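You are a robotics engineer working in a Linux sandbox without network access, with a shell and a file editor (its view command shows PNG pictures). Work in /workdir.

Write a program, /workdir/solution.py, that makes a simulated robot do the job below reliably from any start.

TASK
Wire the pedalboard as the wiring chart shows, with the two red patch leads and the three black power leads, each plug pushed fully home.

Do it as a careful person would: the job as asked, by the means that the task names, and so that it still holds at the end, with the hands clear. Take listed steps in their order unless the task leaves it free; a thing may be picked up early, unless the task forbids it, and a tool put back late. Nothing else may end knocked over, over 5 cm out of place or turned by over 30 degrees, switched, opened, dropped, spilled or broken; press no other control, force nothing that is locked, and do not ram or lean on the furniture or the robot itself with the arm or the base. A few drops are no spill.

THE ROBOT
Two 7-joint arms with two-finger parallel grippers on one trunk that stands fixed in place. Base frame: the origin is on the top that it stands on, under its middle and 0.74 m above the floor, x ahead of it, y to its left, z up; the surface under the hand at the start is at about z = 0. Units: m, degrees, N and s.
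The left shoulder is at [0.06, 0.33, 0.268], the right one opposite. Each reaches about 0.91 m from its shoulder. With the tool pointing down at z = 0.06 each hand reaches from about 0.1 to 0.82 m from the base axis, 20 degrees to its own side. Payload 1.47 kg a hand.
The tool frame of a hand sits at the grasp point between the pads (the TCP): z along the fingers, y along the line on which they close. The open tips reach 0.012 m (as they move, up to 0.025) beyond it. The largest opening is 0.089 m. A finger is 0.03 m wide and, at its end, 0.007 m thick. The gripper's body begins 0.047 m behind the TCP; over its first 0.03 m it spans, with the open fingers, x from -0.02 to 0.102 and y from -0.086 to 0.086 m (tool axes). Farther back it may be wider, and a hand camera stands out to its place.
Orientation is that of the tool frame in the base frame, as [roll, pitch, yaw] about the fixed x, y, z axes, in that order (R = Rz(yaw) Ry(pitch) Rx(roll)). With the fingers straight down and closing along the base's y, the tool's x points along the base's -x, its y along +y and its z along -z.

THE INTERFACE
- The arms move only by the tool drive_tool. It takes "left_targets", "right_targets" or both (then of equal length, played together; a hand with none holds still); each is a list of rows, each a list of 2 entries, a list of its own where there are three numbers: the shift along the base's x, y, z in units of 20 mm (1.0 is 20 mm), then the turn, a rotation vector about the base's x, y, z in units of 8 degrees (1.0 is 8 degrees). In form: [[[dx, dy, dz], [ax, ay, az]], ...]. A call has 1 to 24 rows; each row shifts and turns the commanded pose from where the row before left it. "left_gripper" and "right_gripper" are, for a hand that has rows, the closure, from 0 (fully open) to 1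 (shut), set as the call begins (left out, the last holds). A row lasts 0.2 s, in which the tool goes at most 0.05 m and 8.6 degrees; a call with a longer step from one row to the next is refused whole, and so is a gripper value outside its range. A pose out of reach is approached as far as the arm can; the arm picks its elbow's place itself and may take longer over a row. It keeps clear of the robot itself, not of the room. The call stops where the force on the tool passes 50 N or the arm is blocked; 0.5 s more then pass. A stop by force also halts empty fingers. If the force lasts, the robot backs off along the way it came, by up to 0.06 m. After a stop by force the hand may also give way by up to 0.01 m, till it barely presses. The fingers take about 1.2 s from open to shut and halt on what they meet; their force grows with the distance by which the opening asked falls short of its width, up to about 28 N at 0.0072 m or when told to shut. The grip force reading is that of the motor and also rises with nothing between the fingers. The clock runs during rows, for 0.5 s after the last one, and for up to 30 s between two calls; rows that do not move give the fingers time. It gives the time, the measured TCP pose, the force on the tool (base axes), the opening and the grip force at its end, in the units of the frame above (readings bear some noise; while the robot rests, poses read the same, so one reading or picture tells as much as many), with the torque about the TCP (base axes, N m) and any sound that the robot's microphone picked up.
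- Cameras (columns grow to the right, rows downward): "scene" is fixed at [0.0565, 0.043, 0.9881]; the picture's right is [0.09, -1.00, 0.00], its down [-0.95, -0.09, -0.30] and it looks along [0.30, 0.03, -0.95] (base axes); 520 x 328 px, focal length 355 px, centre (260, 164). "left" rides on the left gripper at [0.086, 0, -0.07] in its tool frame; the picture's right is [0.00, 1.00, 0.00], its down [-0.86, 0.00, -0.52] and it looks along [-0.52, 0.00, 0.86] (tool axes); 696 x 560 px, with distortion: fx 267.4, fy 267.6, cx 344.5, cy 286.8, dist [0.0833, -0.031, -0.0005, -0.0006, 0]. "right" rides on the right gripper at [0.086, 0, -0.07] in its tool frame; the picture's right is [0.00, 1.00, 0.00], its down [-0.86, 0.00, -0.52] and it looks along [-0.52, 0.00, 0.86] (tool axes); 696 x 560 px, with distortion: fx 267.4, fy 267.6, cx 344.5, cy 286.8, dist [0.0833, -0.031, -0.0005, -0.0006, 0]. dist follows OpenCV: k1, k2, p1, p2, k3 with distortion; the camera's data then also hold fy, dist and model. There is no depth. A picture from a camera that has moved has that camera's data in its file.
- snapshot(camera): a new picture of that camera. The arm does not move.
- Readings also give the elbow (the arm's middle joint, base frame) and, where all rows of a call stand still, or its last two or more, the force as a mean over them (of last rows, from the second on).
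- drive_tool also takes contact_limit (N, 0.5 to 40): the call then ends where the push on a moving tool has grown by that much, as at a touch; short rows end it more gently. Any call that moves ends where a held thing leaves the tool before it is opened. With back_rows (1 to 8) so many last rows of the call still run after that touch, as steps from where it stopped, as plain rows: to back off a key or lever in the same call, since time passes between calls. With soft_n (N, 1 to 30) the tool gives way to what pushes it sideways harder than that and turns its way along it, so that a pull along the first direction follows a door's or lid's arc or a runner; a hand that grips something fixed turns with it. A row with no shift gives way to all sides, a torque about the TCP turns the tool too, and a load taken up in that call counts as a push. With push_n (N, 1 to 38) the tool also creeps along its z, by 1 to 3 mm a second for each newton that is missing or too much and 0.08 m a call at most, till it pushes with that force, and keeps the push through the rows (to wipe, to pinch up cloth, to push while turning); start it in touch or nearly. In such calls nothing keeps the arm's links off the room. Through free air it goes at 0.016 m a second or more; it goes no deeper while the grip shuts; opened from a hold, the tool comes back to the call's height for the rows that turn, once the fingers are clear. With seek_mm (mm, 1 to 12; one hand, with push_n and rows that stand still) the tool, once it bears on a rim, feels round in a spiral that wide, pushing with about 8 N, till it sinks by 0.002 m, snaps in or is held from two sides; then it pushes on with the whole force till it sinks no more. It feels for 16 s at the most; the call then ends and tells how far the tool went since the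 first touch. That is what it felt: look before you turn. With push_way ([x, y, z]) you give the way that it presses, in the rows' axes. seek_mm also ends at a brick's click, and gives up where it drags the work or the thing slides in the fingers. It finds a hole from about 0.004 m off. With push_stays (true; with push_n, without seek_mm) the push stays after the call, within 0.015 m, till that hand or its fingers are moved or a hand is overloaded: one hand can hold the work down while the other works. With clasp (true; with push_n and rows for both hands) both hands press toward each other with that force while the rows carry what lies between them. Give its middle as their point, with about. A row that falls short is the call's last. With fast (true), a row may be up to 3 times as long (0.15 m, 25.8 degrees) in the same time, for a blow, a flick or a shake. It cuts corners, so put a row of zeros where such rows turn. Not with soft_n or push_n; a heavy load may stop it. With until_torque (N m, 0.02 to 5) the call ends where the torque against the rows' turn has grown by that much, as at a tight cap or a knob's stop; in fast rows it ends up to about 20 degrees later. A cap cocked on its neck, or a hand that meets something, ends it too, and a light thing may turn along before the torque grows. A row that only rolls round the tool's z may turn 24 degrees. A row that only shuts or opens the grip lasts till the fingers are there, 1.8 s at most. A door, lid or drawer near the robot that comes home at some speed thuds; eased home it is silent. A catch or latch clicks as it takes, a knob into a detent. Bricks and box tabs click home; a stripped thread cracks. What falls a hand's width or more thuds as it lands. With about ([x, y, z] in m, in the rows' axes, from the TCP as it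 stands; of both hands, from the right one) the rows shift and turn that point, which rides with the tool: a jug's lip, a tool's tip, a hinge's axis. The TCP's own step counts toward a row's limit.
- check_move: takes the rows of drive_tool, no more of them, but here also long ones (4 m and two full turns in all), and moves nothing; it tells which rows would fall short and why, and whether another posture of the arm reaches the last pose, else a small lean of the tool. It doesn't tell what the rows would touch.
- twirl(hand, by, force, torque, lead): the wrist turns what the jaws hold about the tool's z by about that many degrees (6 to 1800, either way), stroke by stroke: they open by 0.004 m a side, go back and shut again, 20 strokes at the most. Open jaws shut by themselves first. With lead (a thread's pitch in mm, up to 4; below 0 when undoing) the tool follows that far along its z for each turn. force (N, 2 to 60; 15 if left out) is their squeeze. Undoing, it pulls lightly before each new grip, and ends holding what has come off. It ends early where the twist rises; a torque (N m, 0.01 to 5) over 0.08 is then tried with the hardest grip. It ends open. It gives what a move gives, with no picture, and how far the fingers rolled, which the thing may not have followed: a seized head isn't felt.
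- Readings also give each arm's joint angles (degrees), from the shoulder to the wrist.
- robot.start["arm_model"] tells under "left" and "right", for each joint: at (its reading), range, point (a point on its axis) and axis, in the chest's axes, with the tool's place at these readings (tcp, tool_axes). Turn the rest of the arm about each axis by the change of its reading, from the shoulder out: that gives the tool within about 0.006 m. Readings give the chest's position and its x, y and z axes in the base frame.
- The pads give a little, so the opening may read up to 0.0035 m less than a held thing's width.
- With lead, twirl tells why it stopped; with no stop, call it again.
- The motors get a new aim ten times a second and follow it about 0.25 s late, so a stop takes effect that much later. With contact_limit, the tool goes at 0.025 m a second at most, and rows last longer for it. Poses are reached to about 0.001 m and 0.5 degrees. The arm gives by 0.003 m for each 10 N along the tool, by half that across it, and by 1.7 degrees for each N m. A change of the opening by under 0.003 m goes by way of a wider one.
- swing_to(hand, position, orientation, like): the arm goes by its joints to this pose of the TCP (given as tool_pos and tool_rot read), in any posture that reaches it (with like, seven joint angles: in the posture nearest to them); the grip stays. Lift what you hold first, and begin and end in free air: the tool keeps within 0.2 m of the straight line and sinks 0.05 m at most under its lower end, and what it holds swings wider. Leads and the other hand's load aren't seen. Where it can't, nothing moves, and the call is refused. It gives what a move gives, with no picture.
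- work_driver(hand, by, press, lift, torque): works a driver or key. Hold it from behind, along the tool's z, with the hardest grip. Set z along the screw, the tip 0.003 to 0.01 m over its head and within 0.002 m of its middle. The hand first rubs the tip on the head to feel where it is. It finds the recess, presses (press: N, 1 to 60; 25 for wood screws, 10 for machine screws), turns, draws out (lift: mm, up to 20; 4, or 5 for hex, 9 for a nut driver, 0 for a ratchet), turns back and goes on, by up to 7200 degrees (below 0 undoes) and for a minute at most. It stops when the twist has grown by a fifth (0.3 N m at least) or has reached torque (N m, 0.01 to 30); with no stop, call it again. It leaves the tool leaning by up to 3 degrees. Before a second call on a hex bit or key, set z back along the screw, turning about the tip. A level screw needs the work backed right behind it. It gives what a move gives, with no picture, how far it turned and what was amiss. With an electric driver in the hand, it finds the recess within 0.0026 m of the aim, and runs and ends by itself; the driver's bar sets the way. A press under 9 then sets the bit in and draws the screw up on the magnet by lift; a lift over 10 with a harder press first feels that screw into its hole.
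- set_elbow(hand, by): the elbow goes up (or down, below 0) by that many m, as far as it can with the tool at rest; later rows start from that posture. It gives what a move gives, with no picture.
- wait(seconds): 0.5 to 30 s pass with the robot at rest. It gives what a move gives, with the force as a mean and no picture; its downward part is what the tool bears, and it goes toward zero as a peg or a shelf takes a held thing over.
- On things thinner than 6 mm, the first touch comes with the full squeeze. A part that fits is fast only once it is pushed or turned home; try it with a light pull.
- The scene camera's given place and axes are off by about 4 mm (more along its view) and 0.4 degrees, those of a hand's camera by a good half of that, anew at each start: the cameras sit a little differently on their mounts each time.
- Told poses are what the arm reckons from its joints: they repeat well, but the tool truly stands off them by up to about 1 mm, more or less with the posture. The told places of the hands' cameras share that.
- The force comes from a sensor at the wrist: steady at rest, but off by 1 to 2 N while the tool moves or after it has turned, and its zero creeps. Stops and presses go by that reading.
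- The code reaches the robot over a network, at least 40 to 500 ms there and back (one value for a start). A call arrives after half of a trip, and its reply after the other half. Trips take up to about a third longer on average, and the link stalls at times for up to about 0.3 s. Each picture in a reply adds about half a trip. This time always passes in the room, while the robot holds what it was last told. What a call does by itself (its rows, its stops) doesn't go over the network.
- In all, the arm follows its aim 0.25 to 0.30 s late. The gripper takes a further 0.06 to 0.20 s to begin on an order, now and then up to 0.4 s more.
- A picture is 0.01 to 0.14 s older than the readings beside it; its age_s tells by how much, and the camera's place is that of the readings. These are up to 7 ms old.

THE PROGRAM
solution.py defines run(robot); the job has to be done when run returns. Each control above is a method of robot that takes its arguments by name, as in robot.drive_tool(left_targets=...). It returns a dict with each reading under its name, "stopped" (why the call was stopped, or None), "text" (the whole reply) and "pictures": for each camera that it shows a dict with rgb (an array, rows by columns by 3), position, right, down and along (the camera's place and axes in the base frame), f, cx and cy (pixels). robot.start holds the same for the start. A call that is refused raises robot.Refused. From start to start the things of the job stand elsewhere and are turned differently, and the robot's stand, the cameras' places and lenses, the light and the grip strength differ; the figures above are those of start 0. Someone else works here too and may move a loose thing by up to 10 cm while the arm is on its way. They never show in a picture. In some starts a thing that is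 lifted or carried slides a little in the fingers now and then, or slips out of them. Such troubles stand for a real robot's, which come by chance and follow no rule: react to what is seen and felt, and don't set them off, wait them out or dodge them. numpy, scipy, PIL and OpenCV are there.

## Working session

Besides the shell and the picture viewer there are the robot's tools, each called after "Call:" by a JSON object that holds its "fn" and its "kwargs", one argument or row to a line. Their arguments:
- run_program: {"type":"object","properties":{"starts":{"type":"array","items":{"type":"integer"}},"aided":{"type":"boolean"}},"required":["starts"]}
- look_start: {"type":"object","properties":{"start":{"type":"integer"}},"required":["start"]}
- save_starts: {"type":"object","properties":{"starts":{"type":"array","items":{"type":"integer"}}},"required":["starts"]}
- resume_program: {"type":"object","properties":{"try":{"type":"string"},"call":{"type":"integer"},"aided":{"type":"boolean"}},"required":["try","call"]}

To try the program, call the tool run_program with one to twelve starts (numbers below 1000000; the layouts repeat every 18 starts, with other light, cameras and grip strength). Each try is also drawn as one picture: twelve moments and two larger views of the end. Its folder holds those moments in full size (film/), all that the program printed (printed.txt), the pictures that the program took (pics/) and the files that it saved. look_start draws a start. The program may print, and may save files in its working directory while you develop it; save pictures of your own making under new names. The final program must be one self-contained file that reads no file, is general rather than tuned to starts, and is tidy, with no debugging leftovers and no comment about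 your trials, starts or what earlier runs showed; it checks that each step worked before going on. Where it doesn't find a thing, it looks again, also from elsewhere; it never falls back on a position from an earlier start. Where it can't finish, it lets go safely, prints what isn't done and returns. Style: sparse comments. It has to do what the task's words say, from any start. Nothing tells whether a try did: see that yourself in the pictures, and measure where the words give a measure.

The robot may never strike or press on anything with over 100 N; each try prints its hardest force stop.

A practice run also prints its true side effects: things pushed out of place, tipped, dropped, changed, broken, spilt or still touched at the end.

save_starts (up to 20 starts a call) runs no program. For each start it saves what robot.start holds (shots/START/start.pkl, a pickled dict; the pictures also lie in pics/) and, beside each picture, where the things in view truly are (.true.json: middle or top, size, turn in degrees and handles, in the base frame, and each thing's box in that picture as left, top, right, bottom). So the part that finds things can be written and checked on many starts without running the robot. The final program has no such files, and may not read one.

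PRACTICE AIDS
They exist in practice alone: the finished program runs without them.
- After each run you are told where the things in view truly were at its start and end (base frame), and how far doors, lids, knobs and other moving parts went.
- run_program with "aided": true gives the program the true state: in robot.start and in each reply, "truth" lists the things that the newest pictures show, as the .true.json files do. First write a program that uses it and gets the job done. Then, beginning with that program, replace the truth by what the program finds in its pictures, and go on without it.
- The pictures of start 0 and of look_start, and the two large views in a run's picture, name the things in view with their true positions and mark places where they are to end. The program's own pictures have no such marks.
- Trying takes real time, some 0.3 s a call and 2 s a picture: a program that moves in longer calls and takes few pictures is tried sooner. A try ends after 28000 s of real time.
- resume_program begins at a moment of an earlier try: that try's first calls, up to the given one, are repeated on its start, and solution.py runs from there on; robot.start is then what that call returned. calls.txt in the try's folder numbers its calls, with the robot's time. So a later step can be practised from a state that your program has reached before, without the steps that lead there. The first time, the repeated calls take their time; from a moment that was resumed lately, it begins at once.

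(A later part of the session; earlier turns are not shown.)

```bash
cd /workdir && cat src/00_head.py src/50_arms.py src/55_grasp.py src/57_plan.py
```

```text
"""Wires the pedalboard as its chart shows: reads the chart, traces the leads, plugs them in."""
import itertools
from dataclasses import dataclass, replace
from functools import cached_property

import cv2
import numpy as np
from scipy import ndimage
from scipy.optimize import least_squares, minimize
from scipy.spatial.transform import Rotation

UP = np.array([0.0, 0.0, 1.0])
SIDES = {"left": 1, "right": -1}
HANDS = tuple(SIDES)

BOXES = ("TUNER", "ECHO", "SUPPLY", "FUZZ")
BOX_PITCH, BOX_WIDTH, BOX_DEPTH = 0.115, 0.099, 0.110
BOX_FOOT, BOX_TOP, KNOB_TOP = 0.020, 0.064, 0.078
JACK_PITCH, JACK_Z = 0.033, 0.035
JACK_ALONG = np.array([(1.5 - b) * BOX_PITCH + (1 - j) * JACK_PITCH for b in range(4) for j in range(3)])
JACK_NAMES = [f"{box} {port}" for box in BOXES
              for port in (("9 V", "12 V", "18 V") if box == "SUPPLY" else ("IN", "DC", "OUT"))]
PLATE_FRONT, PLATE_BACK, PLATE_HALF = -0.007, 0.121, 0.240

TRUNK_FOOT = 0.055
GRIP_Z, TRAVEL_Z, SWING_Z = 0.0262, 0.11, 0.16
CAMERA_AT = np.array([0.086, 0.0, -0.07])
CAMERA_AXES = np.array([[0.0, 1.0, 0.0], [-0.856, 0.0, -0.517], [-0.517, 0.0, 0.856]])
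TIP_SEEN, JACK_SEEN = -0.001, 0.0026
SHIFTS = np.array([(x, y, 0) for x in np.linspace(-0.005, 0.005, 51) for y in np.linspace(-0.005, 0.005, 51)])
# Takes a colour, relative to the table's, apart into wood, red and grey.
UNMIX = np.linalg.inv([[1, 1, 1], [1, 0.3, 0.33], [1, 1.17, 1.54]]).astype(np.float32)


@dataclass(frozen=True)
class Kind:
    name: str
    layer: int
    radius: float
    body: float
    pin: float
    cable: float
    cable_radius: float
    relief: float = 0.010


PATCH = Kind("red", 0, 0.007, 0.030, 0.028, 0.428, 0.0023)
POWER = Kind("black", 1, 0.0055, 0.028, 0.010, 0.331, 0.0018)
KINDS = (PATCH, POWER)


def heading(yaw):
    return np.array([np.cos(yaw), np.sin(yaw), 0.0])


def beside(yaw):
    return np.array([-np.sin(yaw), np.cos(yaw), 0.0])


def wrap(angle):
    return (angle + np.pi) % (2 * np.pi) - np.pi


def ramp(x, zero, one):
    return np.clip((x - zero) / (one - zero), 0, 1).astype(np.float32)


def sample(image, uv, outside=0.0):
    """Bilinear lookup at pixel places of any shape (..., 2)."""
    flat = np.asarray(uv, np.float32).reshape(-1, 2)
    padded = np.zeros((-(-len(flat) // 1024) * 1024, 2), np.float32)
    padded[:len(flat)] = flat
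    values = cv2.remap(image, padded.reshape(-1, 1024, 2), None, cv2.INTER_LINEAR, borderValue=(outside,) * 4)
    return values.reshape(len(padded), -1)[:len(flat)].reshape(np.shape(uv)[:-1] + image.shape[2:])


class Arms:
    """Moves the hands through waypoints and keeps track of what they were told."""
    FULL_GAP = 0.0888

    def __init__(self, robot):
        self.robot = robot
        self.reading = robot.start
        self.sounds = ""
        self.chains = {hand: Chain(robot.start, hand) for hand in HANDS}
        self.aim = {hand: self._measured(hand, 0.0) for hand in HANDS}
        self.camera_shift = {hand: np.zeros(3) for hand in HANDS}

    def _measured(self, hand, near):
        turned = Rotation.from_euler("xyz", self.reading[f"{hand}_tool_rot"], degrees=True)
        yaw, pitch, roll = (turned * Rotation.from_euler("y", -np.pi)).as_euler("ZYX")
        return Pose(np.array(self.reading[f"{hand}_tool_pos"], float), near + wrap(yaw - near), -pitch, roll)

    def pose(self, hand):
        return self._measured(hand, self.aim[hand].yaw)

    def force(self, hand):
        return np.array(self.reading[f"{hand}_wrist_force"], float)

    def gap(self, hand):
        return self.reading[f"{hand}_finger_gap"]

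    def heard(self, sound):
        """Whether there was such a sound since this was last asked."""
        was, self.sounds = sound in self.sounds, self.sounds.replace(sound, "")
        return was

    @staticmethod
    def _rows(course):
        return [[((b.place - a.place) / 0.02).tolist(),
                 ((b.rotation() * a.rotation().inv()).as_rotvec(degrees=True) / 8).tolist()]
                for a, b in zip(course, course[1:])]

    def can_follow(self, hand, waypoints):
        rows = self._rows(course_through([self.aim[hand], *waypoints], 0.4, 1.0))
        return "fall short" not in self.robot.check_move(**{f"{hand}_targets": rows[:24]})["text"]

    def move(self, hand, *waypoints, gap=None, step=0.04, turn=0.13, rest=0, loaded=False, **options):
        """Plays waypoints. Returns False if the hand was stopped or fell short."""
        course = course_through([self.aim[hand], *waypoints], step, turn) + [waypoints[-1]] * rest
        if gap is not None:
            options[f"{hand}_gripper"] = float(np.clip(1 - gap / self.FULL_GAP, 0, 1))
        for first in range(0, len(course) - 1, 24):
            part = course[first:first + 25]
            self.reading = self.robot.drive_tool(**{f"{hand}_targets": self._rows(part)}, **options)
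            self.sounds += " ".join(line for line in self.reading["text"].splitlines() if line.startswith("heard"))
            error = self._measured(hand, part[-1].yaw).numbers() - part[-1].numbers()
            allowed = 0.008 + 0.0005 * loaded * np.linalg.norm(self.force(hand))
            failed = self.reading["stopped"] or np.linalg.norm(error / [1, 1, 1, 8, 8, 8]) > allowed
            # Under load the hand gives way while its command stands; a free hand's command goes on from near where it is.
            share = 1 if failed or "push_n" in options else 0 if loaded else 0.3
            self.aim[hand] = Pose.of(part[-1].numbers() + share * error)
            if failed:
                return False
        return True

    def grip(self, hand, gap):
        return self.move(hand, self.aim[hand], gap=gap, loaded=True)

    def swing(self, hand, pose, joints):
        """The robot's search for a way may fail by chance, so it is asked several times."""
        for _ in range(4):
            try:
                self.reading = self.robot.swing_to(hand=hand, position=pose.place.tolist(), like=np.degrees(joints).tolist(),
                                                   orientation=pose.rotation().as_euler("xyz", degrees=True).tolist())
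            except self.robot.Refused as refusal:
                note("REFUSED", hand, np.round(pose.numbers(), 2), np.degrees(joints).round(), refusal)
                continue
            self.aim[hand] = self._measured(hand, pose.yaw)
            if abs(np.degrees(joints) - self.reading[f"{hand}_joint angles"]).max() > 15: note("POSTURE", np.degrees(joints).round(), self.reading[f"{hand}_joint angles"])
            return not self.reading["stopped"]
        return False

    def look(self, hand):
        return View(self.robot.snapshot(camera=hand)["pictures"][hand], self.gap(hand), self.camera_shift[hand])




AGAINST_BOARD = 10
# A finger and its links: how far they stand out from its pad, and how high above its tip.
FINGER_OUTLINE = np.array([(0, 0), (7, 0), (7, 9), (13, 9), (13, 20), (13, 30), (13, 41), (20, 49), (28, 57),
                           (35, 59.5), (42, 62), (49, 64), (52, 68), (49, 76)]) / 1000


@dataclass
class Grip:
    """The hand comes down at the first pose, slides through the others and shuts at the last.

    back is how far the TCP then stands behind the plug's front or, on a cable, behind its tail."""
    poses: list
    opening: float
    back: float
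    risk: float
    tilt: float = 0.0

    def turned(self, yaw):
        return replace(self, poses=[pose.turned(yaw) for pose in self.poses])

    def way_down(self):
        return [at_height(self.poses[0], SWING_Z), *self.poses]


def on_table(place, yaw, opening, roll=0.0):
    """The pose with the fingertips on either side of a place, just above the table."""
    height = 0.0008 + (opening / 2 + 0.007) * abs(np.sin(roll))
    return Pose.putting([0, 0, finger_reach(opening)], place * [1, 1, 0] + height * UP, yaw, 0.0, roll)


def hits_board(board, seated, poses, opening):
    """Whether the hand, coming down to one of these poses, would touch the board or a plug in it."""
    hull = [(x, side * (opening / 2 + out), finger_reach(opening) - up)
            for x in (-0.015, -0.005, 0.005, 0.015) for side in (-1, 1) for out, up in FINGER_OUTLINE]
    hull += [(x, y, -0.049) for x in (-0.03, 0, 0.03) for y in np.linspace(-0.055, 0.055, 5)]
    hull += [(x, y, -0.06) for x in (0.075, 0.1) for y in (-0.02, 0.02)]
    x, y, z = board.local(np.concatenate([pose.point(np.array(hull)) for pose in poses])).T
    blocks = [(PLATE_FRONT, PLATE_BACK, 0, PLATE_HALF, BOX_FOOT), (0, BOX_DEPTH, 0, 0.223, BOX_TOP), (0.012, BOX_DEPTH, 0, 0.21, KNOB_TOP)]
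    blocks += [(-0.046, 0, JACK_ALONG[jack], 0.006, JACK_Z + 0.007) for jack in seated]
    margin = 0.0025
    return any(((x > near - margin) & (x < far + margin) & (abs(y - middle) < half + margin) & (z < top + margin)).any()
               for near, far, middle, half, top in blocks)


def clutter(view, place, yaw, radius, opening, reach):
    """What lies in the way of the right and of the left finger beside a round thing, mm by mm along it.

    A cable across one finger adds up to about 2."""
    sight = place * [1, 1, 0] - view.place
    inner = radius * np.hypot(1, (sight @ beside(yaw)) / sight[2]) + 0.0022
    across = np.array([[-1], [1]]) * np.arange(inner, opening / 2 + 0.0085, 0.001)
    along = np.arange(-reach, reach + 1)[:, None, None, None] / 1000
    points = place * [1, 1, 0] + radius * UP + along * heading(yaw) + across[..., None] * beside(yaw)
    found = np.where(view.sees(points), ramp(view.at(view.layers, points)[..., 2], 0.45, 0.8), 0.1)
    return found.sum(axis=2) / 18


def pushing_aside(place, yaw, opening, side, lean, aside, leaning):
    """The finger on one side starts raised and pushes a plug away. leaning is how much of the lean is left, step by step."""
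    return [on_table(place - share * side * aside * beside(yaw), yaw, opening, side * lean * left)
            for share, left in zip(np.linspace(0, 1, len(leaning)), leaning)]


def leaning_ways(place, yaw, radius, opening):
    """Ways to end upright with a plug between the fingers: at once, or leaning away from something tall."""
    yield [on_table(place, yaw, opening)]
    for lean, aside, side in itertools.product(np.radians((6, 11, 16, 22)), (0.008, 0.017, 0.028, 0.04), (1, -1)):
        if (opening + 0.007) * np.sin(lean) < 2 * radius - 0.002 and aside < 0.012 + 0.12 * lean:
            yield pushing_aside(place, yaw, opening, side, lean, aside, np.linspace(1, 0, 4))


def times_near(place, places, reach):
    return sum(np.linalg.norm((place - other)[:2]) < reach for other in places)


def plug_grip(view, board, seated, plug, tried):
    """The least hindered grip on a plug that lies on the table.

    Cables across it are ploughed away along its axis; a finger steps over one that lies alongside."""
    grips = []
    for back, slack in itertools.product((0.019, 0.024, 0.029), (0.011, 0.005)):
        place, opening = plug.at(-back), 2 * plug.kind.radius + slack
        lanes = clutter(view, place, plug.yaw, plug.kind.radius, opening, 116)
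        free = (way for way in leaning_ways(place, plug.yaw, plug.kind.radius, opening) if not hits_board(board, seated, way, opening))
        ways = [(way, lanes.sum(axis=1)) for way in itertools.islice(free, 2)]
        for side, (low, high) in ((1, lanes.T), (-1, lanes.T[::-1])):
            way = pushing_aside(place, plug.yaw, opening, side, 0.0056 / (opening + 0.007), 0.016 + slack / 2, (1, 1, 1, 1, 0))
            if not hits_board(board, seated, way, opening):
                ways.append((way, low + 0.004 + 0.02 * high + np.maximum(high - 0.36, 0)))
        for poses, lane in ways:
            alike = [pose.place for pose in tried if np.sign(pose.roll) == np.sign(poses[0].roll)]
            base = 1.2 * abs(poses[0].roll) + 25 * (back - 0.019) + 0.1 * (slack < 0.01) + 0.4 * times_near(place, alike, 0.05)
            for entry in range(-100, 61, 5):
                shift = entry / 1000 * heading(plug.yaw)
                under = lane[entry + 100:entry + 133].sum()
                swept = lane[min(entry, 0) + 100:max(entry, 0) + 133].sum()
                risk = base + min(under, 4) + 0.06 * min(swept, 15) + 0.005 * abs(entry) + 0.1 * (entry < 0)
                risk += 0.4 * times_near(poses[0].place + shift, alike, 0.009)
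                lead_in = [poses[0].shifted(share * shift) for share in (1, 0.5)] if entry else []
                grips.append(Grip(lead_in + poses, opening, back, risk, 0.4 * (lanes[130:175].sum() > 0.7)))
    for grip in sorted(grips, key=lambda grip: grip.risk):
        if not hits_board(board, seated, grip.poses[:2], grip.opening):
            return grip
    return Grip([], 0.0, 0.0, AGAINST_BOARD)


def cable_grips(view, board, seated, lead, tried):
    """Some grips on a lead's cable near its first end, the least hindered first."""
    grips = []
    for k in range(6, min(len(lead.path) - 8, 60)):
        way = lead.path[k - 3] - lead.path[k + 3]
        pose = on_table(lead.path[k], np.arctan2(way[1], way[0]), 0.016)
        stretch = lead.path[k - 3:k + 4]
        shown = (view.at(view.layers, stretch)[:, lead.kind.layer] * view.sees(stretch) * ~behind_board(view, board, stretch)).mean()
        risk = clutter(view, pose.place, pose.yaw, 0.0035, 0.016, 16).sum() + 4 * max(0.6 - shown, 0) + 7 * k * TRACE_STEP
        if shown > 0.3 and board.local(pose.place)[0] < PLATE_BACK and not hits_board(board, seated, [pose], 0.02):
            grips.append(Grip([pose], 0.016, k * TRACE_STEP, risk))
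    for _ in range(min(len(grips), 6)):
        yield min(grips, key=lambda grip: grip.risk + times_near(grip.poses[0].place, [pose.place for pose in tried], 0.015))


def centred(view, kind, grip):
    """The same grip on a cable, moved sideways to where this view shows the cable. None if it shows none."""
    pose = grip.poses[0]
    offsets = np.linspace(-0.008, 0.008, 17)[:, None] * beside(pose.yaw)
    points = np.array([*pose.place[:2], kind.cable_radius]) + offsets + np.linspace(-0.012, 0.012, 13)[:, None, None] * heading(pose.yaw)
    shown = view.at(view.layers, points)[..., kind.layer].mean(axis=0) - 30 * np.linalg.norm(offsets, axis=1)
    return replace(grip, poses=[pose.shifted(offsets[np.argmax(shown)])]) if shown.max() > 0.15 else None


def cramped(place):
    """By how much a place is too near the robot, or too far from it, for both arms to work there."""
    near, far = (np.hypot(place[0] - 0.06, abs(place[1]) + offset) for offset in (-0.33, 0.33))
    return max(0.17 - np.hypot(*place[:2]), 0.27 - near, far - 0.68, 0)


def crowding(view, board, middle, yaw):
    """How ill a place suits a plug: for what lies there, and for being near the board or hard to reach."""
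    along, across = np.meshgrid(np.linspace(-0.03, 0.03, 31), np.linspace(-0.028, 0.028, 29))
    points = middle * [1, 1, 0] + along[..., None] * heading(yaw) + across[..., None] * beside(yaw)
    return 25 * view.at(view.layers, points, 0.3)[..., 2].mean() + out_of_bounds(board, middle, 0.09)


def out_of_bounds(board, place, clearance):
    x, y, _ = board.local(place)
    return 100 * (max(x + clearance, 0) + max(-x - 0.28, 0) + max(abs(y) - 0.28, 0) + cramped(place))


def free_side(view, board, side):
    """A clear place for a plug at one side of the table, pointing outward."""
    yaw = board.yaw + side * np.pi / 2
    places = [board.world([x, side * y, GRIP_Z]) for y in (0.28, 0.25, 0.22) for x in np.linspace(-0.1, -0.24, 8)]
    return Pose(min(places, key=lambda place: crowding(view, board, place, yaw) - 10 * abs(board.local(place)[1])), yaw)


def free_place(view, board, lead, start, ahead):
    """Where to take a hand, which holds a lead so far behind its first plug's middle, so that the plug will lie clear."""
    anchor = lead.ends[1]
    length = lead.kind.cable - ahead + lead.kind.body / 2
    stiff = ramp(ahead, 0.13, 0.05)
    old = start.place + ahead * heading(start.yaw) if ahead < 0.03 else lead.path[0]
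    places = []
    for way, distance, turn in itertools.product(np.arange(0, 6.28, 0.393), (0.02, 0.05, 0.08, 0.11, 0.15, 0.2), (0, -0.6, 0.6)):
        pose = Pose(start.place + distance * heading(way), start.yaw + turn)
        trail = stiff * heading(pose.yaw) + (1 - stiff) * (old - pose.place) / np.linalg.norm(old - pose.place)
        yaw = np.arctan2(trail[1], trail[0])
        middle = pose.place + ahead * heading(yaw)
        cost = crowding(view, board, middle, yaw) + out_of_bounds(board, pose.place, 0.075) + 5 * distance + 0.3 * abs(turn)
        if ahead > 0.03:
            cost += 20 * max(heading(way) @ heading(start.yaw) - 0.3 * stiff, 0) + 2 * (np.linalg.norm((middle - old)[:2]) < 0.04)
        if anchor is not None:
            stretch = np.linalg.norm((pose.place - anchor.tail)[:2]) - length
            cost += 10 * max(stretch, 0) if anchor.jack is None else 300 * max(stretch + 0.05, 0)
        places.append((cost, pose))
    return min(places, key=lambda place: place[0])[1]


def loop_path(kind, a, b):
    """About where a lead lies once it joins these jacks, in the board's axes."""
    left, right = sorted(JACK_ALONG[[a, b]])
    depth = 0.054 + (kind.cable - right + left) / 2
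    corners = [(0, left), (0.04 - depth, left), (-depth, left + 0.04), (-depth, right - 0.04), (0.04 - depth, right), (0, right)]
    return np.concatenate([np.linspace(start, end, 20) for start, end in zip(corners, corners[1:])])


def cover(paths, place):
    """From 0 to 1: how likely one of these cables is to lie over a plug at this place."""
    return max((ramp(np.linalg.norm(path - place[:2], axis=1).min(), 0.045, 0.02) for path in paths), default=0.0)


def trapping(path, loop, link):
    """How badly a loop traps a lead that lies on this path and will make this link: most near the board, and if it has to double back."""
    total = 0.0
    for leg in loop[[0, -1], 1]:
        crossings = path[1:][np.diff(path[:, 1] > leg), 0]
        if len(crossings):
            offsets = JACK_ALONG[list(link[1:])] - leg
            doubling = ramp(abs(offsets).min(), -0.05, 0.12) * (offsets.prod() > 0)
            total += ramp(crossings.max(), loop[:, 0].min() - 0.02, -0.03) ** 2 * (0.4 + 1.5 * doubling)
    return total


def is_barred(plug, jack, barred):
    return times_near(plug.middle, [place for place, goal in barred if goal == jack], 0.01) > 0


def first_step(board, lead, link, loops, barred):
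    """The best way to begin a link with this lead: its cost, the lead with the end to take first in front, and that end's jack."""
    steps = []
    for way, (jack, mate) in itertools.product((lead, lead.reversed()), (link[1:], link[:0:-1])):
        here, there = board.local([end.middle for end in way.ends])[:, :2]
        tails = np.array([(-0.04, JACK_ALONG[jack]), (-0.04, JACK_ALONG[mate])])
        crossed = (here[1] - there[1]) * (tails[0, 1] - tails[1, 1]) < 0
        drag = max(np.linalg.norm(tails[0] - there) - 0.95 * lead.kind.cable, 0)
        left_at = there if drag < 0.02 else board.local(way.path[-min(round(drag / TRACE_STEP) - 4, len(way.path))])
        stub = np.linspace((0, JACK_ALONG[jack]), (-0.08, JACK_ALONG[jack]), 9)
        cost = 1.5 * crossed + 1.2 * is_barred(way.ends[0], jack, barred) + 3 * drag + np.linalg.norm(tails - [here, there], axis=1).sum()
        cost += sum(trapping(board.local(lead.path), loop, link) for loop in loops)
        steps.append((cost + cover(loops + [stub], left_at) + 3 * (there[0] - here[0]), way, jack))
    return min(steps, key=lambda step: step[0])


def plan_order(board, leads, links, loops, hindrances, barred):
    """The lead and jack to go on with, chosen so that finished loops will hinder the later leads least."""
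    count = range(len(leads))
    places = [board.local([end.middle for end in lead.ends]) for lead in leads]
    steps = {(k, link): first_step(board, leads[k], link, loops, barred) for k in count for link in links if link[0] is leads[k].kind}
    harms = {(k, link, sooner): 1.5 * sum(cover([loop_path(*sooner)], place) for place in places[k])
             + trapping(board.local(leads[k].path), loop_path(*sooner), link) for k, link in steps for sooner in links}

    def cost(chosen, order):
        total = hindrances[order[0]] + sum(steps[k, chosen[k]][0] for k in count)
        total += sum(rank * places[k][:, 0].max() for rank, k in enumerate(order))
        return total + sum(harms[later, chosen[later], chosen[sooner]] for sooner, later in itertools.combinations(order, 2))

    choices = [chosen for chosen in itertools.permutations(links, len(leads)) if all((k, chosen[k]) in steps for k in count)]
    chosen, order = min(itertools.product(choices, itertools.permutations(count)), key=lambda plan: cost(*plan))
    note("plan", [(leads[k].kind.name, np.round(places[k][:, :2].ravel() * 1000).astype(int).tolist(), chosen[k][1:]) for k in order], round(cost(chosen, order), 2), [round(float(harms[b, chosen[b], chosen[a]]), 1) for a, b in itertools.combinations(order, 2)])
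    return steps[order[0], chosen[order[0]]][1:]
```

```bash
cd /workdir && sed -n 1,330p src/60_job.py
```

```text
class Setback(Exception):
    """A step didn't work; the job goes on from a new look."""


class OutOfReach(Setback):
    pass


class Job:
    LOOK_GAP = 0.022
    PARK = {hand: Pose(np.array([0.23, side * 0.31, 0.52]), side * 0.5) for hand, side in SIDES.items()}

    def __init__(self, robot):
        self.arms = Arms(robot)
        self.hand = "left"
        self.board = None
        self.links = []
        self.seated = {}
        self.leads = []
        self.views = []
        self.held = None
        self.entries = []
        self.attempts = []
        self.barred = []
        self.unset = list(HANDS)
        self.snags = 0
        self.clearings = 0
        self.corrected = []
        self.loose = {}
        self.in_doubt = False

    # Moving

    def move(self, *waypoints, **options):
        if not self.arms.move(self.hand, *waypoints, **options):
            raise Setback(f"the {self.hand} hand didn't get there: {self.arms.reading['stopped']}")

    def carry(self, *waypoints, rest=0):
        """Moves a held lead, stopping if it catches. After each catch a little more pull is allowed."""
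        if not self.arms.move(self.hand, *waypoints, step=0.02, rest=rest, loaded=True, contact_limit=min(6 + 2 * self.snags, 14)):
            self.snags += 1
            self.in_doubt = True
            raise Setback(f"the lead caught or slipped: {self.arms.reading['stopped']}")

    def swing(self, pose, joints):
        here = self.arms.aim[self.hand]
        if here.place[2] < SWING_Z - 0.02:
            self.arms.move(self.hand, at_height(here, SWING_Z), gap=self.LOOK_GAP)
        return self.arms.swing(self.hand, pose, joints)

    def park(self):
        goal = self.PARK[self.hand]
        if np.linalg.norm(self.arms.aim[self.hand].place - goal.place) > 0.02:
            if not self.swing(goal, self.arms.chains[self.hand].posture([goal], None)[0]):
                self.arms.move(self.hand, Pose(goal.place, self.arms.aim[self.hand].yaw))

    def use(self, hand):
        if hand != self.hand:
            self.park()
            self.hand = hand

    def options(self, ways, hands):
        """Each (hand, joint angles, way) with which one of these ways can be followed, the easiest first."""
        found = []
        for hand, (rank, way) in itertools.product(hands, enumerate(ways)):
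            joints, cost = self.arms.chains[hand].posture(way, self.board)
            if cost < OUT_OF_REACH:
                found.append((cost + 0.3 * abs(way[-1].yaw - way[0].yaw) + 0.3 * (hand != self.hand) + 0.1 * rank, hand, joints, way))
        if len(ways[0]) > 1: note("options", [(round(c, 2), h, np.degrees(j).round().astype(int).tolist(), round(np.degrees(w[-1].yaw - w[0].yaw))) for c, h, j, w in found])
        return [option[1:] for option in sorted(found, key=lambda option: option[0])]

    def choose_hand(self, ways, hands=HANDS):
        options = self.options(ways, hands)
        if not options:
            raise OutOfReach("a lead is out of reach")
        self.use(options[0][0])

    def begin(self, ways, hands=HANDS):
        """Swings a hand to the start of one of these ways, in a posture from which it can follow the rest."""
        for hand, joints, way in self.options(ways, hands):
            self.use(hand)
            if self.swing(way[0], joints) and (len(way) == 1 or self.arms.can_follow(hand, way)):
                return
        raise OutOfReach("a place is out of reach")

    def look_from(self, place, yaw, pitch, hands=HANDS, turns=(0, 0.25, -0.25)):
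        self.begin([[Pose.putting(CAMERA_AT, np.array(place), yaw + turn, np.radians(pitch))] for turn in turns], hands)
        return self.arms.look(self.hand)

    # Looking

    def look_down(self, place, yaw):
        return self.look_from(place * [1, 1, 0] + 0.23 * UP, yaw, -13, [self.hand], (0, 0.8, -0.8, 1.6, -1.6, 2.4, -2.4))

    def find_board(self):
        views = []
        for place, pitch in (([0.30, 0, 0.46], -8), ([0.26, 0.12, 0.46], -14), ([0.26, -0.15, 0.46], -14), ([0.36, 0, 0.5], 0)):
            views.append(self.look_from(place, 0.0, pitch))
            board, match = fit_board(views, rough_board(views))
            if match > 0.64:
                self.board = board
                return
        raise Setback("the pedalboard wasn't found")

    def read_links(self):
        for place, pitch in (([-0.04, 0, 0.335], 46), ([-0.08, 0, 0.30], 48), ([0.0, 0, 0.36], 38), ([-0.05, 0.06, 0.34], 46),
                             ([-0.05, -0.06, 0.34], 46), ([-0.13, 0, 0.34], 46)):
            self.links = read_chart(self.look_from(self.board.world(place), self.board.yaw, pitch)) or []
            if self.links:
                return
        raise Setback("the wiring chart couldn't be read")

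    def set_camera(self):
        """The fingers' outline tells how the camera sits across its view, the length of the row of jacks how it sits along it."""
        hand, shift = self.hand, self.arms.camera_shift[self.hand]
        views = [self.look_from(self.board.world(place), self.board.yaw, -20, [hand])
                 for place in ([-0.22, 0.04, 0.24], [-0.2, -0.04, 0.23], [-0.175, 0.0, 0.22])]
        fits = np.mean([view.finger_fit(self.arms.gap(hand)) for view in views], axis=0)
        note("fingers", hand, np.round(SHIFTS[np.argmax(fits, axis=1), :2] * 1000, 1).tolist(), fits.max(axis=1).round(2))
        if fits.max(axis=1).min() > 0.15:
            shift[:] = SHIFTS[np.argmax(fits, axis=1)].mean(axis=0)
        for place in ([-0.17, 0, 0.23], [-0.2, 0.02, 0.25]):
            view = self.look_from(self.board.world(place), self.board.yaw, 15, [hand])
            board, jacks, depth = fit_jacks(view, fit_board([view], self.board)[0], self.empty_jacks(), 0.012, 0.004)
            if len(jacks) >= 7:
                self.board, shift[2] = board, depth
                note("camera", self.hand, np.round(self.arms.camera_shift[self.hand] * 1000, 1), jacks)
                return

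    def prepare(self):
        """Does what is left to do of reading the chart and setting the cameras."""
        if not self.links:
            self.find_board()
            self.read_links()
        for hand in sorted(self.unset, key=lambda hand: hand != self.hand):
            self.use(hand)
            self.set_camera()
            self.unset.remove(hand)

    def empty_jacks(self):
        return [jack for jack in range(12) if jack not in self.seated]

    def open_links(self):
        return [(kind, a, b) for kind, a, b in self.links if a not in self.seated or b not in self.seated]

    def overview(self):
        """A view of the board and the table before it, with the board fitted to it."""
        for _ in range(3):
            view = self.look_from(self.board.world([-0.055, 0, 0.34]), self.board.yaw, -25)
            board, match = fit_board([view], self.board)
            if match < 0.64 or board.apart(self.board) > 0.012:
                self.find_board()
                continue
            self.board = board
            return view
        raise Setback("the pedalboard isn't where it was")

    def find_leads(self):
        """The leads that aren't wired yet, from as many views as it takes to see both ends of each."""
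        loose = {kind: [plug for plug in self.corrected if plug.kind is kind] for kind in KINDS}
        self.corrected = []
        for extra in ([], [(-0.11, 0.17), (-0.11, -0.17)]):
            self.views += [self.look_from(self.board.world([*place, 0.32]), self.board.yaw, -25) for place in extra]
            leads = []
            for kind in KINDS:
                links = [jacks for of, *jacks in self.open_links() if of is kind]
                if not links:
                    continue
                for view in self.views[-len(extra):]:
                    loose[kind] += [plug for plug in find_plugs(view, self.board, kind, self.board.world([-0.14, 0, 0]), (0.28, 0.46), 0.35)
                                    if not self.is_seated(view, plug)]
                plugs = [self.plug_in(jack) for jacks in links for jack in jacks if jack in self.seated]
                for plug in sorted(loose[kind], key=lambda plug: -plug.score):
                    if len(plugs) < 2 * len(links) + 2 and not any(overlap(plug, other) for other in plugs if other.jack is None):
                        plugs.append(plug)
                earlier = [lead for lead in self.leads if lead.kind is kind]
                leads += pair_up(Tracer(self.views, self.board, kind), plugs, len(links), earlier)
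            if len(leads) == len(self.open_links()) and all(end is not None for lead in leads for end in lead.ends):
                break
        self.leads = leads
        for lead in leads: note("lead", lead.kind.name, round(lead.cost, 1), *[None if e is None else (e.jack, np.round(self.board.local(e.middle)[:2] * 1000).tolist(), round(np.degrees(e.yaw - self.board.yaw)), round(e.score, 2)) for e in lead.ends])

    def plug_in(self, jack):
        return Plug(self.seated[jack], self.board.jack(jack), self.board.yaw, 1.0, jack)

    def is_seated(self, view, plug):
        """Whether what looks like a plug on the table is one in a jack."""
        raised = view.on_plane(plug.middle, JACK_Z)
        return any(np.linalg.norm(raised - self.plug_in(jack).at(-0.02)) < 0.014 for jack in self.seated)

    def nearest_view(self, place):
        return min(self.views, key=lambda view: np.linalg.norm(view.place - place) + (not view.sees(place)))

    # Planning

    def grip_for(self, plug, view=None):
        return plug_grip(view or self.nearest_view(plug.middle), self.board, self.seated, plug, self.entries)

    def hindrance(self, plug):
        if plug is None or times_near(plug.middle, self.attempts, 0.015) >= 3:
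            return AGAINST_BOARD
        return 0.0 if plug.jack is not None else self.grip_for(plug).risk

    def loops(self):
        return [loop_path(kind, a, b) for kind, a, b in self.links if a in self.seated or b in self.seated]

    def is_hindered(self, plug):
        """Whether a plug is hidden, against the board, or hard to grip for the wired leads that lie about it."""
        hindrance = self.hindrance(plug)
        return hindrance >= AGAINST_BOARD or (hindrance > 1.2 and cover(self.loops(), self.board.local(plug.middle)) > 0.3)

    def under_board(self, lead):
        """Which points of a loose lead's cable lie under the board. Once a lead has caught, its very edge counts too."""
        x, y, _ = self.board.local(lead.path).T
        margin = 0.008 if self.snags else -0.003
        on_table = all(end is not None and end.jack is None for end in lead.ends)
        return (x > PLATE_FRONT - margin) & (abs(y) < PLATE_HALF + margin) & on_table

    def next_plug(self, leads):
        """The lead to go on with, with the end to take in front, and that end's jack."""
        for lead in leads:
            taken = lead.seated_at()
            if taken is not None:
                mate = next(a + b - taken for _, a, b in self.links if taken in (a, b))
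                return lead if lead.ends[0].jack is None else lead.reversed(), mate
        untouched = [(kind, a, b) for kind, a, b in self.links if a not in self.seated and b not in self.seated]
        hindrances = [np.mean([min(self.hindrance(end), 1.5) for end in lead.ends]) for lead in leads]
        note("hindrances", np.round(hindrances, 2).tolist())
        return plan_order(self.board, leads, untouched, self.loops(), hindrances, self.barred)

    def home_pose(self, kind, jack, back):
        """The pose in which a plug, held as it was picked up, is fully home."""
        return Pose(self.board.jack(jack) - back * heading(self.board.yaw) + (GRIP_Z - kind.radius) * UP, self.board.yaw)

    def sight_pose(self, jack, side):
        return Pose(self.board.world([-0.02, JACK_ALONG[jack] + 0.03 * side, 0.13]), self.board.yaw, np.radians(10))

    def way_up(self, pose, tilt):
        """Up and out in front of the board. Rising backward with the pin down sheds a cable that lies on it."""
        back = -0.012 * heading(pose.yaw)
        lifted = at_height(pose, TRAVEL_Z).shifted(2 * back).turned(pitch=-tilt)
        clear = lifted.shifted(-max(self.board.local(lifted.place)[0] + 0.05, 0) * heading(self.board.yaw))
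        return [pose.shifted(0.04 * UP + back), lifted, clear]

    def way_in(self, kind, jack, back):
        """From the sight of a jack down to where the pin stands just before it."""
        ready = self.home_pose(kind, jack, back + kind.pin + 0.007)
        above = ready.shifted(-0.006 * heading(ready.yaw))
        return [at_height(above, TRAVEL_Z), above.shifted(0.02 * UP), ready]

    def way_free(self, pose):
        """Low over the table, away from the board and outward, with the plug turned to trail its cable."""
        yaw = self.board.yaw + np.sign(self.board.local(pose.place)[1]) * 2.7
        return [pose.shifted(0.008 * UP + distance * heading(yaw)).turned(share * wrap(yaw - pose.yaw))
                for distance, share in ((0, 0), (0.045, 1), (0.12, 1))]

    def ways_on(self, grip, onward, pinned):
        """The whole ways down to a plug, up with it and onward, for each sense in which the hand may turn."""
        ways = []
        for turn in (0, 2 * np.pi, -2 * np.pi):
            way = grip.turned(turn).way_down()
            if abs(way[0].yaw - onward[0].yaw) < 3.7:
                way += self.way_free(way[-1]) if pinned else []
                ways.append(way + self.way_up(way[-1], grip.tilt) + onward)
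        return ways

    # Handling

    def come_down(self, grip):
        """Sets the fingers down, slides them into place and shuts them. Returns the pose they shut in."""
        first, *others = grip.turned(np.pi * round((self.arms.aim[self.hand].yaw - grip.poses[0].yaw) / np.pi)).poses
        self.entries.append(first)
        self.move(first.shifted(0.02 * UP), gap=grip.opening, step=0.03)
        for goal, limit, slack in ((first.shifted(0.003 * UP), {"contact_limit": 4}, 0.0035), (first, {}, 0.0015)):
            self.arms.move(self.hand, goal, step=0.005, **limit)
            if self.arms.pose(self.hand).place[2] > goal.place[2] + slack:
                raise Setback("a finger came down on something")
        if others:
            self.move(*others, step=0.005, turn=0.02, contact_limit=8)
        self.arms.grip(self.hand, 0.0)
        return self.arms.pose(self.hand)

    def look_closely(self, plug):
        """The grip on a plug, as it looks from straight above."""
        view = self.look_down(plug.middle, plug.yaw)
        fits = [polish_plug(view, p) for p in find_plugs(view, self.board, plug.kind, plug.middle, (0.03, 0.03)) + [plug]]
        near = [p for p in fits if np.linalg.norm(p.middle - plug.middle) < 0.012 and p.score > 0.3]
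        if not near:
            raise Setback("the plug has moved")
        best = max(near, key=lambda p: p.score)
        seen = max((p for p in near if abs(wrap(p.yaw - plug.yaw)) < 0.3), key=lambda p: p.score, default=None)
        if seen is None or best.score > seen.score + 0.25:
            self.corrected = [replace(best, score=1.0)] * (best.score > 0.55)
            raise Setback("the plug lies otherwise than it seemed")
        grip = self.grip_for(seen, view)
        if grip.risk >= AGAINST_BOARD:
            raise Setback("the plug lies against the board")
        note("hover", np.round((seen.middle - plug.middle) * 1000, 1), round(np.degrees(wrap(seen.yaw - plug.yaw)), 1), round(seen.score, 2), "back", grip.back, "open", grip.opening, "entry", round(1000 * (grip.poses[0].place - grip.poses[-1].place) @ heading(seen.yaw)), "roll", round(np.degrees(grip.poses[0].roll)), "risk", round(grip.risk, 2), "tilt", grip.tilt)
        return grip

    def pick_up(self, lead, onward, pinned=False):
        """Lifts a lead's first plug with a hand that can also take it onward. Returns the grip."""
        plug = lead.ends[0]
        hands = [hand for hand, side in SIDES.items() if not pinned or side * self.board.local(plug.middle)[1] >= 0]
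        self.choose_hand(self.ways_on(self.grip_for(plug), onward, pinned), hands)
        self.attempts.append(plug.middle)
        grip = self.look_closely(plug)
        self.begin(self.ways_on(grip, onward, pinned), hands)
        pose = self.come_down(grip)
        self.check_hold(plug.kind)
        self.held = lead, pose
        if pinned:
            pose = self.work_free(pose)
        self.carry(*self.way_up(pose, grip.tilt))
        self.check_hold(plug.kind)
        return grip

    def work_free(self, pose):
        """The other hand braces the board while this one pulls a cable out from under it. Returns where it ends."""
        puller, board, way = self.hand, self.board, self.way_free(pose)
        along = board.local(pose.place)[1] - 0.2 * SIDES[puller]
        brace = Pose(board.world([-0.021, along, 0.075]), board.yaw)
        self.hand = next(hand for hand in HANDS if hand != puller)
        try:
            self.begin([[at_height(brace, SWING_Z), brace]], [self.hand])
            self.move(brace, gap=0.012, contact_limit=5)
            self.arms.move(self.hand, brace, rest=8, push_n=12, push_way=heading(board.yaw).tolist(), push_stays=True, loaded=True)
            freed = self.arms.move(puller, *way, step=0.005, loaded=True, contact_limit=30)
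```

```bash
cd /workdir && sed -n 330,620p src/60_job.py; cat dev/wrap.py dev/replay.py
```

```text
            freed = self.arms.move(puller, *way, step=0.005, loaded=True, contact_limit=30)
            self.arms.move(self.hand, brace.shifted(-0.01 * heading(board.yaw)), step=0.01)
        finally:
            self.use(puller)
        if not freed:
            raise Setback("the cable is still caught under the board")
        return way[-1]

    def holds(self, kind):
        return abs(self.arms.gap(self.hand) - 2 * kind.radius) < 0.0018

    def check_hold(self, kind):
        if not self.holds(kind):
            raise Setback("the plug isn't held")

    def sight_jack(self, jack, side):
        """Goes to above the jack, a little to one side, and fits the board there."""
        for offset in (side, -side):
            self.carry(self.sight_pose(jack, offset))
            board, jacks, _ = fit_jacks(self.arms.look(self.hand), self.board, self.empty_jacks())
            note("jacks", jack, jacks, np.round(self.board.local(board.jack(jack)) * 1000 - np.array([0, JACK_ALONG[jack], JACK_Z]) * 1000, 1), round(np.degrees(board.yaw - self.board.yaw), 2))
            if len(jacks) >= 3 or ((jack in jacks or len(jacks) == 2) and board.apart(self.board) < 0.005):
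                self.board = board
                return
        raise Setback(f"the jack {JACK_NAMES[jack]} wasn't seen")

    def depth(self, home):
        return (self.arms.pose(self.hand).place - home.place) @ heading(home.yaw)

    def push_home(self, kind, home, zero, most=19):
        """Pushes in short steps, giving way sideways, until the plug stands firm.

        Returns whether it snapped in, and whether the pin was felt to slide in the jack."""
        arms, hand, way = self.arms, self.hand, heading(home.yaw)
        snapped, rubbing = False, [np.inf]
        for _ in range(36):
            load = arms.force(hand) - zero
            push, depth = -load @ way, self.depth(home)
            sideways = load + push * way
            snapped |= arms.heard("snap")
            rubbing += [depth] * int(push > 1.5)
            note("push", np.round((arms.pose(hand).place - home.place) @ self.board.axes().T * 1000, 1), np.round(load @ self.board.axes().T, 1))
            if push > (14.5 if snapped else 13 if depth < -0.6 * kind.pin else most) or depth > 0.011:
                break
            advance = 0.003 if snapped else 0.002 if push > 3 or abs(depth + kind.pin) < 0.004 or depth > -0.005 else 0.004
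            give = sideways * 0.00018 * (np.linalg.norm(sideways) > 1.5)
            arms.move(hand, arms.aim[hand].shifted(advance * way + give), loaded=True)
        arms.move(hand, arms.aim[hand].shifted(sideways * 0.00015 - max(push, 0) * 0.00042 * way), loaded=True)
        return snapped, depth > max(min(rubbing) + 0.002, -0.6 * kind.pin)

    def is_in_hole(self):
        """Whether the held plug's pin, once it no longer bears on anything ahead, is felt to be held from both sides."""
        here, loads = self.arms.aim[self.hand], []
        here = here.shifted(-0.003 * heading(here.yaw))
        for side in (1, -1, 0):
            self.arms.move(self.hand, here.shifted(0.0018 * side * beside(here.yaw)), loaded=True)
            loads.append(self.arms.force(self.hand) @ beside(here.yaw))
        note("wiggle", np.round(loads, 1))
        return loads[1] - loads[0] > 3

    def insert(self, kind, jack, grip):
        """Brings the held plug before its jack and pushes it home; after a miss the hand feels for the hole.

        Returns whether it snapped in. If it didn't, the jack seems to have kept it all the same."""
        arms, hand = self.arms, self.hand
        home, way = self.home_pose(kind, jack, grip.back), heading(self.board.yaw)
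        # Fingers that slid into place may have pushed the plug ahead of them.
        *approach, ready = self.way_in(kind, jack, grip.back + 0.008 * (len(grip.poses) > 1))
        self.carry(*approach, ready, rest=1)
        arms.heard("snap")
        stopped_at = None
        for _ in range(2):
            self.check_hold(kind)
            zero = arms.force(hand)
            if stopped_at is not None:
                arms.move(hand, home.shifted((min(stopped_at, -kind.pin) - 0.003) * way), step=0.005, loaded=True)
                arms.move(hand, arms.aim[hand], push_n=8, seek_mm=5, push_way=way.tolist(), loaded=True)
            snapped, entered = self.push_home(kind, home, zero)
            if entered and not snapped and self.is_in_hole():
                # The plug has slid or is cocked in the fingers: take it anew.
                arms.grip(hand, 2 * kind.radius + 0.006)
                arms.move(hand, arms.aim[hand].shifted(-0.005 * way), loaded=True)
                arms.grip(hand, 0.0)
                snapped = self.holds(kind) and self.push_home(kind, home, zero)[0]
            if snapped:
                return True
            stopped_at = self.depth(home)
            withdrawn = arms.move(hand, ready.shifted(-0.004 * way), ready, step=0.005, rest=1, loaded=True, contact_limit=8)
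            note("WITHDRAWN", withdrawn, round(1000 * stopped_at, 1), round(1000 * self.depth(home), 1))
            if arms.gap(hand) < 0.006 or (not withdrawn and self.depth(home) > -kind.pin):
                return False
            if stopped_at > 0 or not withdrawn:
                break
        raise Setback(f"the plug didn't go into {JACK_NAMES[jack]}")

    def let_go(self, opening):
        self.arms.grip(self.hand, opening)
        self.held = None
        self.arms.move(self.hand, self.arms.aim[self.hand].shifted(0.03 * UP), step=0.015)

    def plug(self, lead, jack):
        kind = lead.kind
        side = 1 if self.board.local(lead.ends[1].middle)[1] > JACK_ALONG[jack] else -1
        grip = self.pick_up(lead, [self.sight_pose(jack, side), *self.way_in(kind, jack, 0.024), self.home_pose(kind, jack, 0.01)])
        self.sight_jack(jack, side)
        self.check_hold(kind)
        self.in_doubt = not self.insert(kind, jack, grip)
        self.seated[jack] = kind
        self.snags = self.clearings = 0
        self.entries, self.attempts = [], []
        self.let_go(2 * kind.radius + 0.01)
        if self.in_doubt:
            self.views = [self.overview()]
            self.reseat(jack)

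    def lay_out(self, lead):
        """Lifts a whole lead by its first plug, which draws the other into the open, and lays it out straight."""
        goal = free_side(self.views[0], self.board, 1 if np.sin(lead.ends[0].yaw - self.board.yaw) > 0 else -1)
        x, y, _ = self.board.world([-0.22, 0, 0])
        onward = [Pose(np.array([max(x, 0.21), np.clip(y, -0.08, 0.08), lead.kind.cable + 0.05]), goal.yaw), goal.shifted(0.03 * UP)]
        note("lay out", np.round(self.board.local(lead.ends[0].middle)[:2] * 1000), "to", np.round(self.board.local(goal.place)[:2] * 1000), self.under_board(lead).sum())
        self.pick_up(lead, onward, self.under_board(lead).any())
        self.carry(*onward)
        self.arms.move(self.hand, goal.shifted(0.001 * UP), step=0.005, contact_limit=4)
        self.let_go(2 * lead.kind.radius + 0.01)

    def draw_out(self, lead):
        """Takes a lead by its cable and lays its first end down in a clear place."""
        view = self.nearest_view(lead.path[20])
        for grip in cable_grips(view, self.board, self.seated, lead, self.entries):
            start = grip.poses[0]
            self.entries.append(start)
            goal = free_place(view, self.board, lead, start, grip.back + lead.kind.relief + lead.kind.body / 2)
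            lift = (0.03 + 0.2 * grip.back) * UP
            way = [start.shifted(lift), goal.shifted(lift), goal.shifted(0.006 * UP)]
            ways = [[pose.turned(turn) for pose in grip.way_down() + way] for turn in (0, np.pi)]
            try:
                self.choose_hand(ways)
                grip = centred(self.look_down(start.place, start.yaw), lead.kind, grip)
                if grip is not None:
                    self.begin(ways)
                    break
            except OutOfReach:
                pass
        else:
            raise Setback("a cable offers no grip")
        note("draw out", np.round(self.board.local(grip.poses[0].place) * 1000), round(np.degrees(grip.poses[0].yaw - self.board.yaw)), "centred", round(1000 * np.linalg.norm(grip.poses[0].place - start.place)), "back", round(grip.back, 3), "risk", round(grip.risk, 2), "to", np.round(self.board.local(goal.place) * 1000), round(np.degrees(goal.yaw - self.board.yaw)))
        turn = self.come_down(grip).yaw - start.yaw
        if self.arms.gap(self.hand) < 0.001:
            raise Setback("the cable isn't held")
        self.in_doubt = not self.arms.move(self.hand, *(pose.turned(turn) for pose in way), step=0.005, contact_limit=5, loaded=True)
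        self.let_go(0.02)
        self.arms.move(self.hand, self.arms.aim[self.hand].shifted(0.06 * UP), gap=0.06, step=0.005, contact_limit=5)

    def clear(self, lead):
        """Gets a lead whose end is hidden, hemmed in or pinned out into the open: by its better plug, or else by its cable."""
        def difficulty(way):
            return self.is_hindered(way.ends[0]), np.argmax(self.under_board(way)), self.hindrance(way.ends[0])

        self.clearings += 1
        better, worse = sorted((lead, lead.reversed()), key=difficulty)
        if lead.seated_at() is None and not self.is_hindered(better.ends[0]) and self.clearings % 3:
            try:
                return self.lay_out(better)
            except OutOfReach:
                pass
        self.draw_out(worse)

    def recover(self):
        """Lays a held plug down in a clear place, or lets go where the hand is, and lifts the hand clear."""
        here = self.arms.aim[self.hand]
        if self.held is not None and self.arms.gap(self.hand) > 0.006:
            lead, start = self.held
            goal = free_place(self.nearest_view(start.place), self.board, lead, start, 0.005)
            for limit in (6, 12):
                height = np.clip(self.arms.aim[self.hand].place[2], 0.08, 0.2)
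                way = [at_height(self.arms.aim[self.hand], height), at_height(goal, height), goal.shifted(0.02 * UP)]
                if self.arms.move(self.hand, *way, step=0.02, contact_limit=limit, loaded=True):
                    self.arms.move(self.hand, goal.shifted(0.001 * UP), step=0.005, contact_limit=4)
                    break
        if self.held is not None or here.place[2] < SWING_Z - 0.02:
            self.let_go(max(self.arms.gap(self.hand) + 0.006, 0.016))

    def reseat(self, jack):
        """Grips the plug in a jack and pushes it home. If the fingers find none, the jack counts as empty."""
        kind = self.seated[jack]
        home = self.home_pose(kind, jack, 0.021)
        self.choose_hand([[at_height(home, SWING_Z), home.shifted(-kind.pin * heading(home.yaw)), home]])
        view = self.look_down(self.plug_in(jack).at(-HOME_LENGTH), self.board.yaw)
        length, drift = shoulder(view, self.board, jack, kind) or (HOME_LENGTH + 0.003, 0.0)
        note("reseat", jack, round(1000 * (length - HOME_LENGTH), 1), round(1000 * drift, 1))
        home = home.shifted(drift * beside(home.yaw))
        start = home.shifted(min(HOME_LENGTH - length, 0) * heading(home.yaw))
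        self.begin([[at_height(start, SWING_Z), start, home]], [self.hand])
        self.move(start.shifted(0.025 * UP), gap=2 * kind.radius + 0.01)
        self.move(start, step=0.004, rest=1, contact_limit=5)
        zero = self.arms.force(self.hand)
        self.arms.grip(self.hand, 0.0)
        if self.arms.gap(self.hand) < 0.006:
            del self.seated[jack]
        else:
            self.push_home(kind, home, zero, 14.5)
        self.let_go(2 * kind.radius + 0.01)

    def loose_plugs(self):
        """Looks down on the row from close by. Returns the jacks whose plugs don't seem home, with how far they stand out."""
        outs = {}
        for side in (1, -1):
            view = self.look_from(self.board.world([-HOME_LENGTH, side * 0.1, 0.25]), self.board.yaw, -25, [self.hand])
            seen = standing_out(view, self.board, self.seated)
            note("stands", {j: round(float(o) * 1000, 1) for j, o in seen.items()})
            outs.update({jack: seen.get(jack, kind.pin) for jack, kind in self.seated.items() if side * JACK_ALONG[jack] > 0})
        return {jack: out for jack, out in outs.items() if out > 0.0011}

    def step(self):
        """Puts one plug in. A lead that can't be taken as it lies is cleared first, unless that has failed too often."""
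        self.find_leads()
        if not self.leads:
            raise Setback("no lead was found")
        stuck = [lead for lead in self.leads if any(map(self.is_hindered, lead.ends)) or self.under_board(lead).any()]
        ready = [lead for lead in self.leads if lead not in stuck]
        if stuck and (not ready or (self.clearings < 4 and all(lead.seated_at() is None for lead in ready))):
            lead = stuck[self.clearings // 3 % len(stuck)]
            note("MOVE", lead.kind.name, None, [None if e is None else np.round(self.board.local(e.middle)[:2] * 1000).tolist() for e in lead.ends])
            return self.clear(lead)
        while True:
            lead, jack = self.next_plug(ready)
            note("MOVE", lead.kind.name, jack, np.round(self.board.local(lead.ends[0].middle)[:2] * 1000))
            if is_barred(lead.ends[0], jack, self.barred):
                return self.draw_out(lead)
            try:
                return self.plug(lead, jack)
            except OutOfReach:
                self.barred.append((lead.ends[0].middle, jack))

    def wire(self):
        for hand in HANDS:
            self.arms.grip(hand, self.LOOK_GAP)
        self.use("right")
        pushed = []
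        for _ in range(50):
            try:
                self.prepare()
                self.views = [self.overview()]
                self.in_doubt |= self.arms.heard("pop")
                if self.open_links() and not (self.in_doubt and self.seated):
                    self.in_doubt, pushed = False, []
                    self.step()
                    continue
                self.loose = self.loose_plugs()
                due = [jack for jack, out in self.loose.items() if pushed.count(jack) < (3 if out > HOME_WITHIN else 1)]
                if due:
                    pushed.append(due[0])
                    self.reseat(due[0])
                elif self.open_links():
                    self.in_doubt = False
                else:
                    return
            except Setback as setback:
                print("Trying again:", setback)
                note("SETBACK", setback)
                self.recover()


def run(robot):
    job = Job(robot)
    try:
        job.wire()
    except robot.Refused as refusal:
        print("Stopped:", refusal)
        job.recover()
    job.park()
    if not job.links:
        print("Not done: the wiring chart wasn't read, so no lead is wired")
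    for kind, a, b in job.open_links():
        print(f"Not done: the {kind.name} lead from {JACK_NAMES[a]} to {JACK_NAMES[b]}")
    for jack, out in job.loose.items():
        if out > HOME_WITHIN and jack in job.seated:
            print(f"Not done: the plug in {JACK_NAMES[jack]} doesn't look fully home")


# ---- development logging ----
import pickle as _pk, time as _tm, sys as _sys, traceback as _tb
_lf=open('log.txt','w',buffering=1)
def note(*a): print(*a,file=_lf)
def _r3(x): return [round(float(v),1) for v in x]
class _Log:
    def __init__(s,robot):
        s._r=robot; s.start=robot.start; s.Refused=robot.Refused; s.n=0; s.last=robot.start; s.truth=robot.start.get('truth')
    def snapshot(s,camera):
        r=s._r.snapshot(camera=camera); s.n+=1
        p=dict(r['pictures'][camera]); p['png']=cv2.imencode('.png',p.pop('rgb'))[1]
        p['state']={k:v for k,v in s.last.items() if k not in('pictures','text','arm_model','truth')}
        p['truth']=s.truth=r.get('truth'); p['hand']=camera
        f=_sys._getframe(1); p['shift']=getattr(f.f_locals.get('self'),'camera_shift',{}).get(camera)
        f=f.f_back
        while f.f_code.co_name in('look_from','look_down','<listcomp>'): f=f.f_back
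        if f.f_code.co_name=='<listcomp>': f=f.f_back
        p['where']=f.f_code.co_name
        job=f.f_locals.get('self'); b=getattr(job,'board',None)
        p['board']=None if b is None else (b.origin,b.yaw); p['seated']={j:k.name for j,k in getattr(job,'seated',{}).items()}
        _pk.dump(p,open('p%03d_%s.pkl'%(s.n,p['where'].strip('_')),'wb'))
        note('   [%d] snapshot %s %s'%(s.n,camera,p['where']))
        return r
    def check_move(s,**k):
        r=s._r.check_move(**k); s.n+=1; note('   [%d] check'%s.n,list(k),repr(r.get('text'))[:400]); return r
    def __getattr__(s,name):
        def call(**k):
            r=getattr(s._r,name)(**k); s.n+=1; s.last=r
            hs=[h for h in('left','right') if h+'_targets' in k or k.get('hand')==h]
            ex=[l for l in r['text'].split('\n') if not l.startswith(('left_','right_','chest','time','left joints','right joints'))]
            f=_sys._getframe(1)
            while f.f_code.co_name in('go','move','grip','swing','begin','look_from','<listcomp>'): f=f.f_back
            note('   [%d] %.1fs %s%s'%(s.n,r['time_s'],f.f_code.co_name,'~' if name=='swing_to' else ''),*['%s %s %s J%s F%s g%.1f'%(h[0],_r3(np.array(r[h+'_tool_pos'])*1000),r[h+'_tool_rot'],str([round(j) for j in r[h+'_joint angles']]).replace(' ',''),r[h+'_wrist_force'],r[h+'_finger_gap']*1000) for h in hs],' | '.join(ex)[:300])
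            return r
        return call
_run=run
def run(robot):
    t=_tm.time(); c=_tm.process_time()
    try: _run(_Log(robot))
    except Exception:
        note(_tb.format_exc()); raise
    finally: note('real',round(_tm.time()-t),'cpu',round(_tm.process_time()-c))
exec(open('/workdir/dev/lib.py').read())
np.set_printoptions(suppress=True,linewidth=200)
class R: pass
LINKS=[(POWER,1,6),(POWER,4,8),(POWER,7,10),(PATCH,2,9),(PATCH,3,11)]
def pics(run): return sorted(glob.glob(run+'/p*.pkl'),key=lambda f:int(f.split('/p')[-1].split('_')[0]))
def pic(run,n): return glob.glob(run+'/p%03d_*'%n)[0]
def SV(f): return LV(f,LP(f)['shift'])
def job_at(run,n):
    f=pic(run,n); v=SV(f); r=R(); r.start=L('shots/%d/start.pkl'%(int(run.split('start')[1])%18))
    J=Job(r); J.board=fit_board([v],Board(*v.p['board']))[0]; J.views=[v]; J.links=LINKS; J.hand=v.p['hand']
    J.seated={j:PATCH if k=='red' else POWER for j,k in v.p['seated'].items()}
    later=[g for g in pics(run)[pics(run).index(f)+1:][:2] if 'find_leads' in g or 'look_from' in g]
    J.look_from=lambda *a,**k: SV(later.pop(0)) if later else v
    return J
def draw_leads(J,v):
    im=bgr(v.rgb)
    for l,c in zip(J.leads,[(0,255,0),(255,255,0),(255,0,255),(0,255,255),(255,128,0)]):
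        for u in v.project(l.path)[::2]: cv2.circle(im,(int(u[0]),int(u[1])),1,c,-1)
        for e in l.ends:
            if e is not None: draw_plug(im,v,e,c)
    return im
def draw_grip(im,v,pose,opening,c=(255,255,255)):
    for s in (-1,1):
        poly(im,v.project(pose.point(np.array([(x,s*(opening/2+y),finger_reach(opening)) for x,y in((-.015,0),(.015,0),(.015,.007),(-.015,.007))]))),c,True)
```

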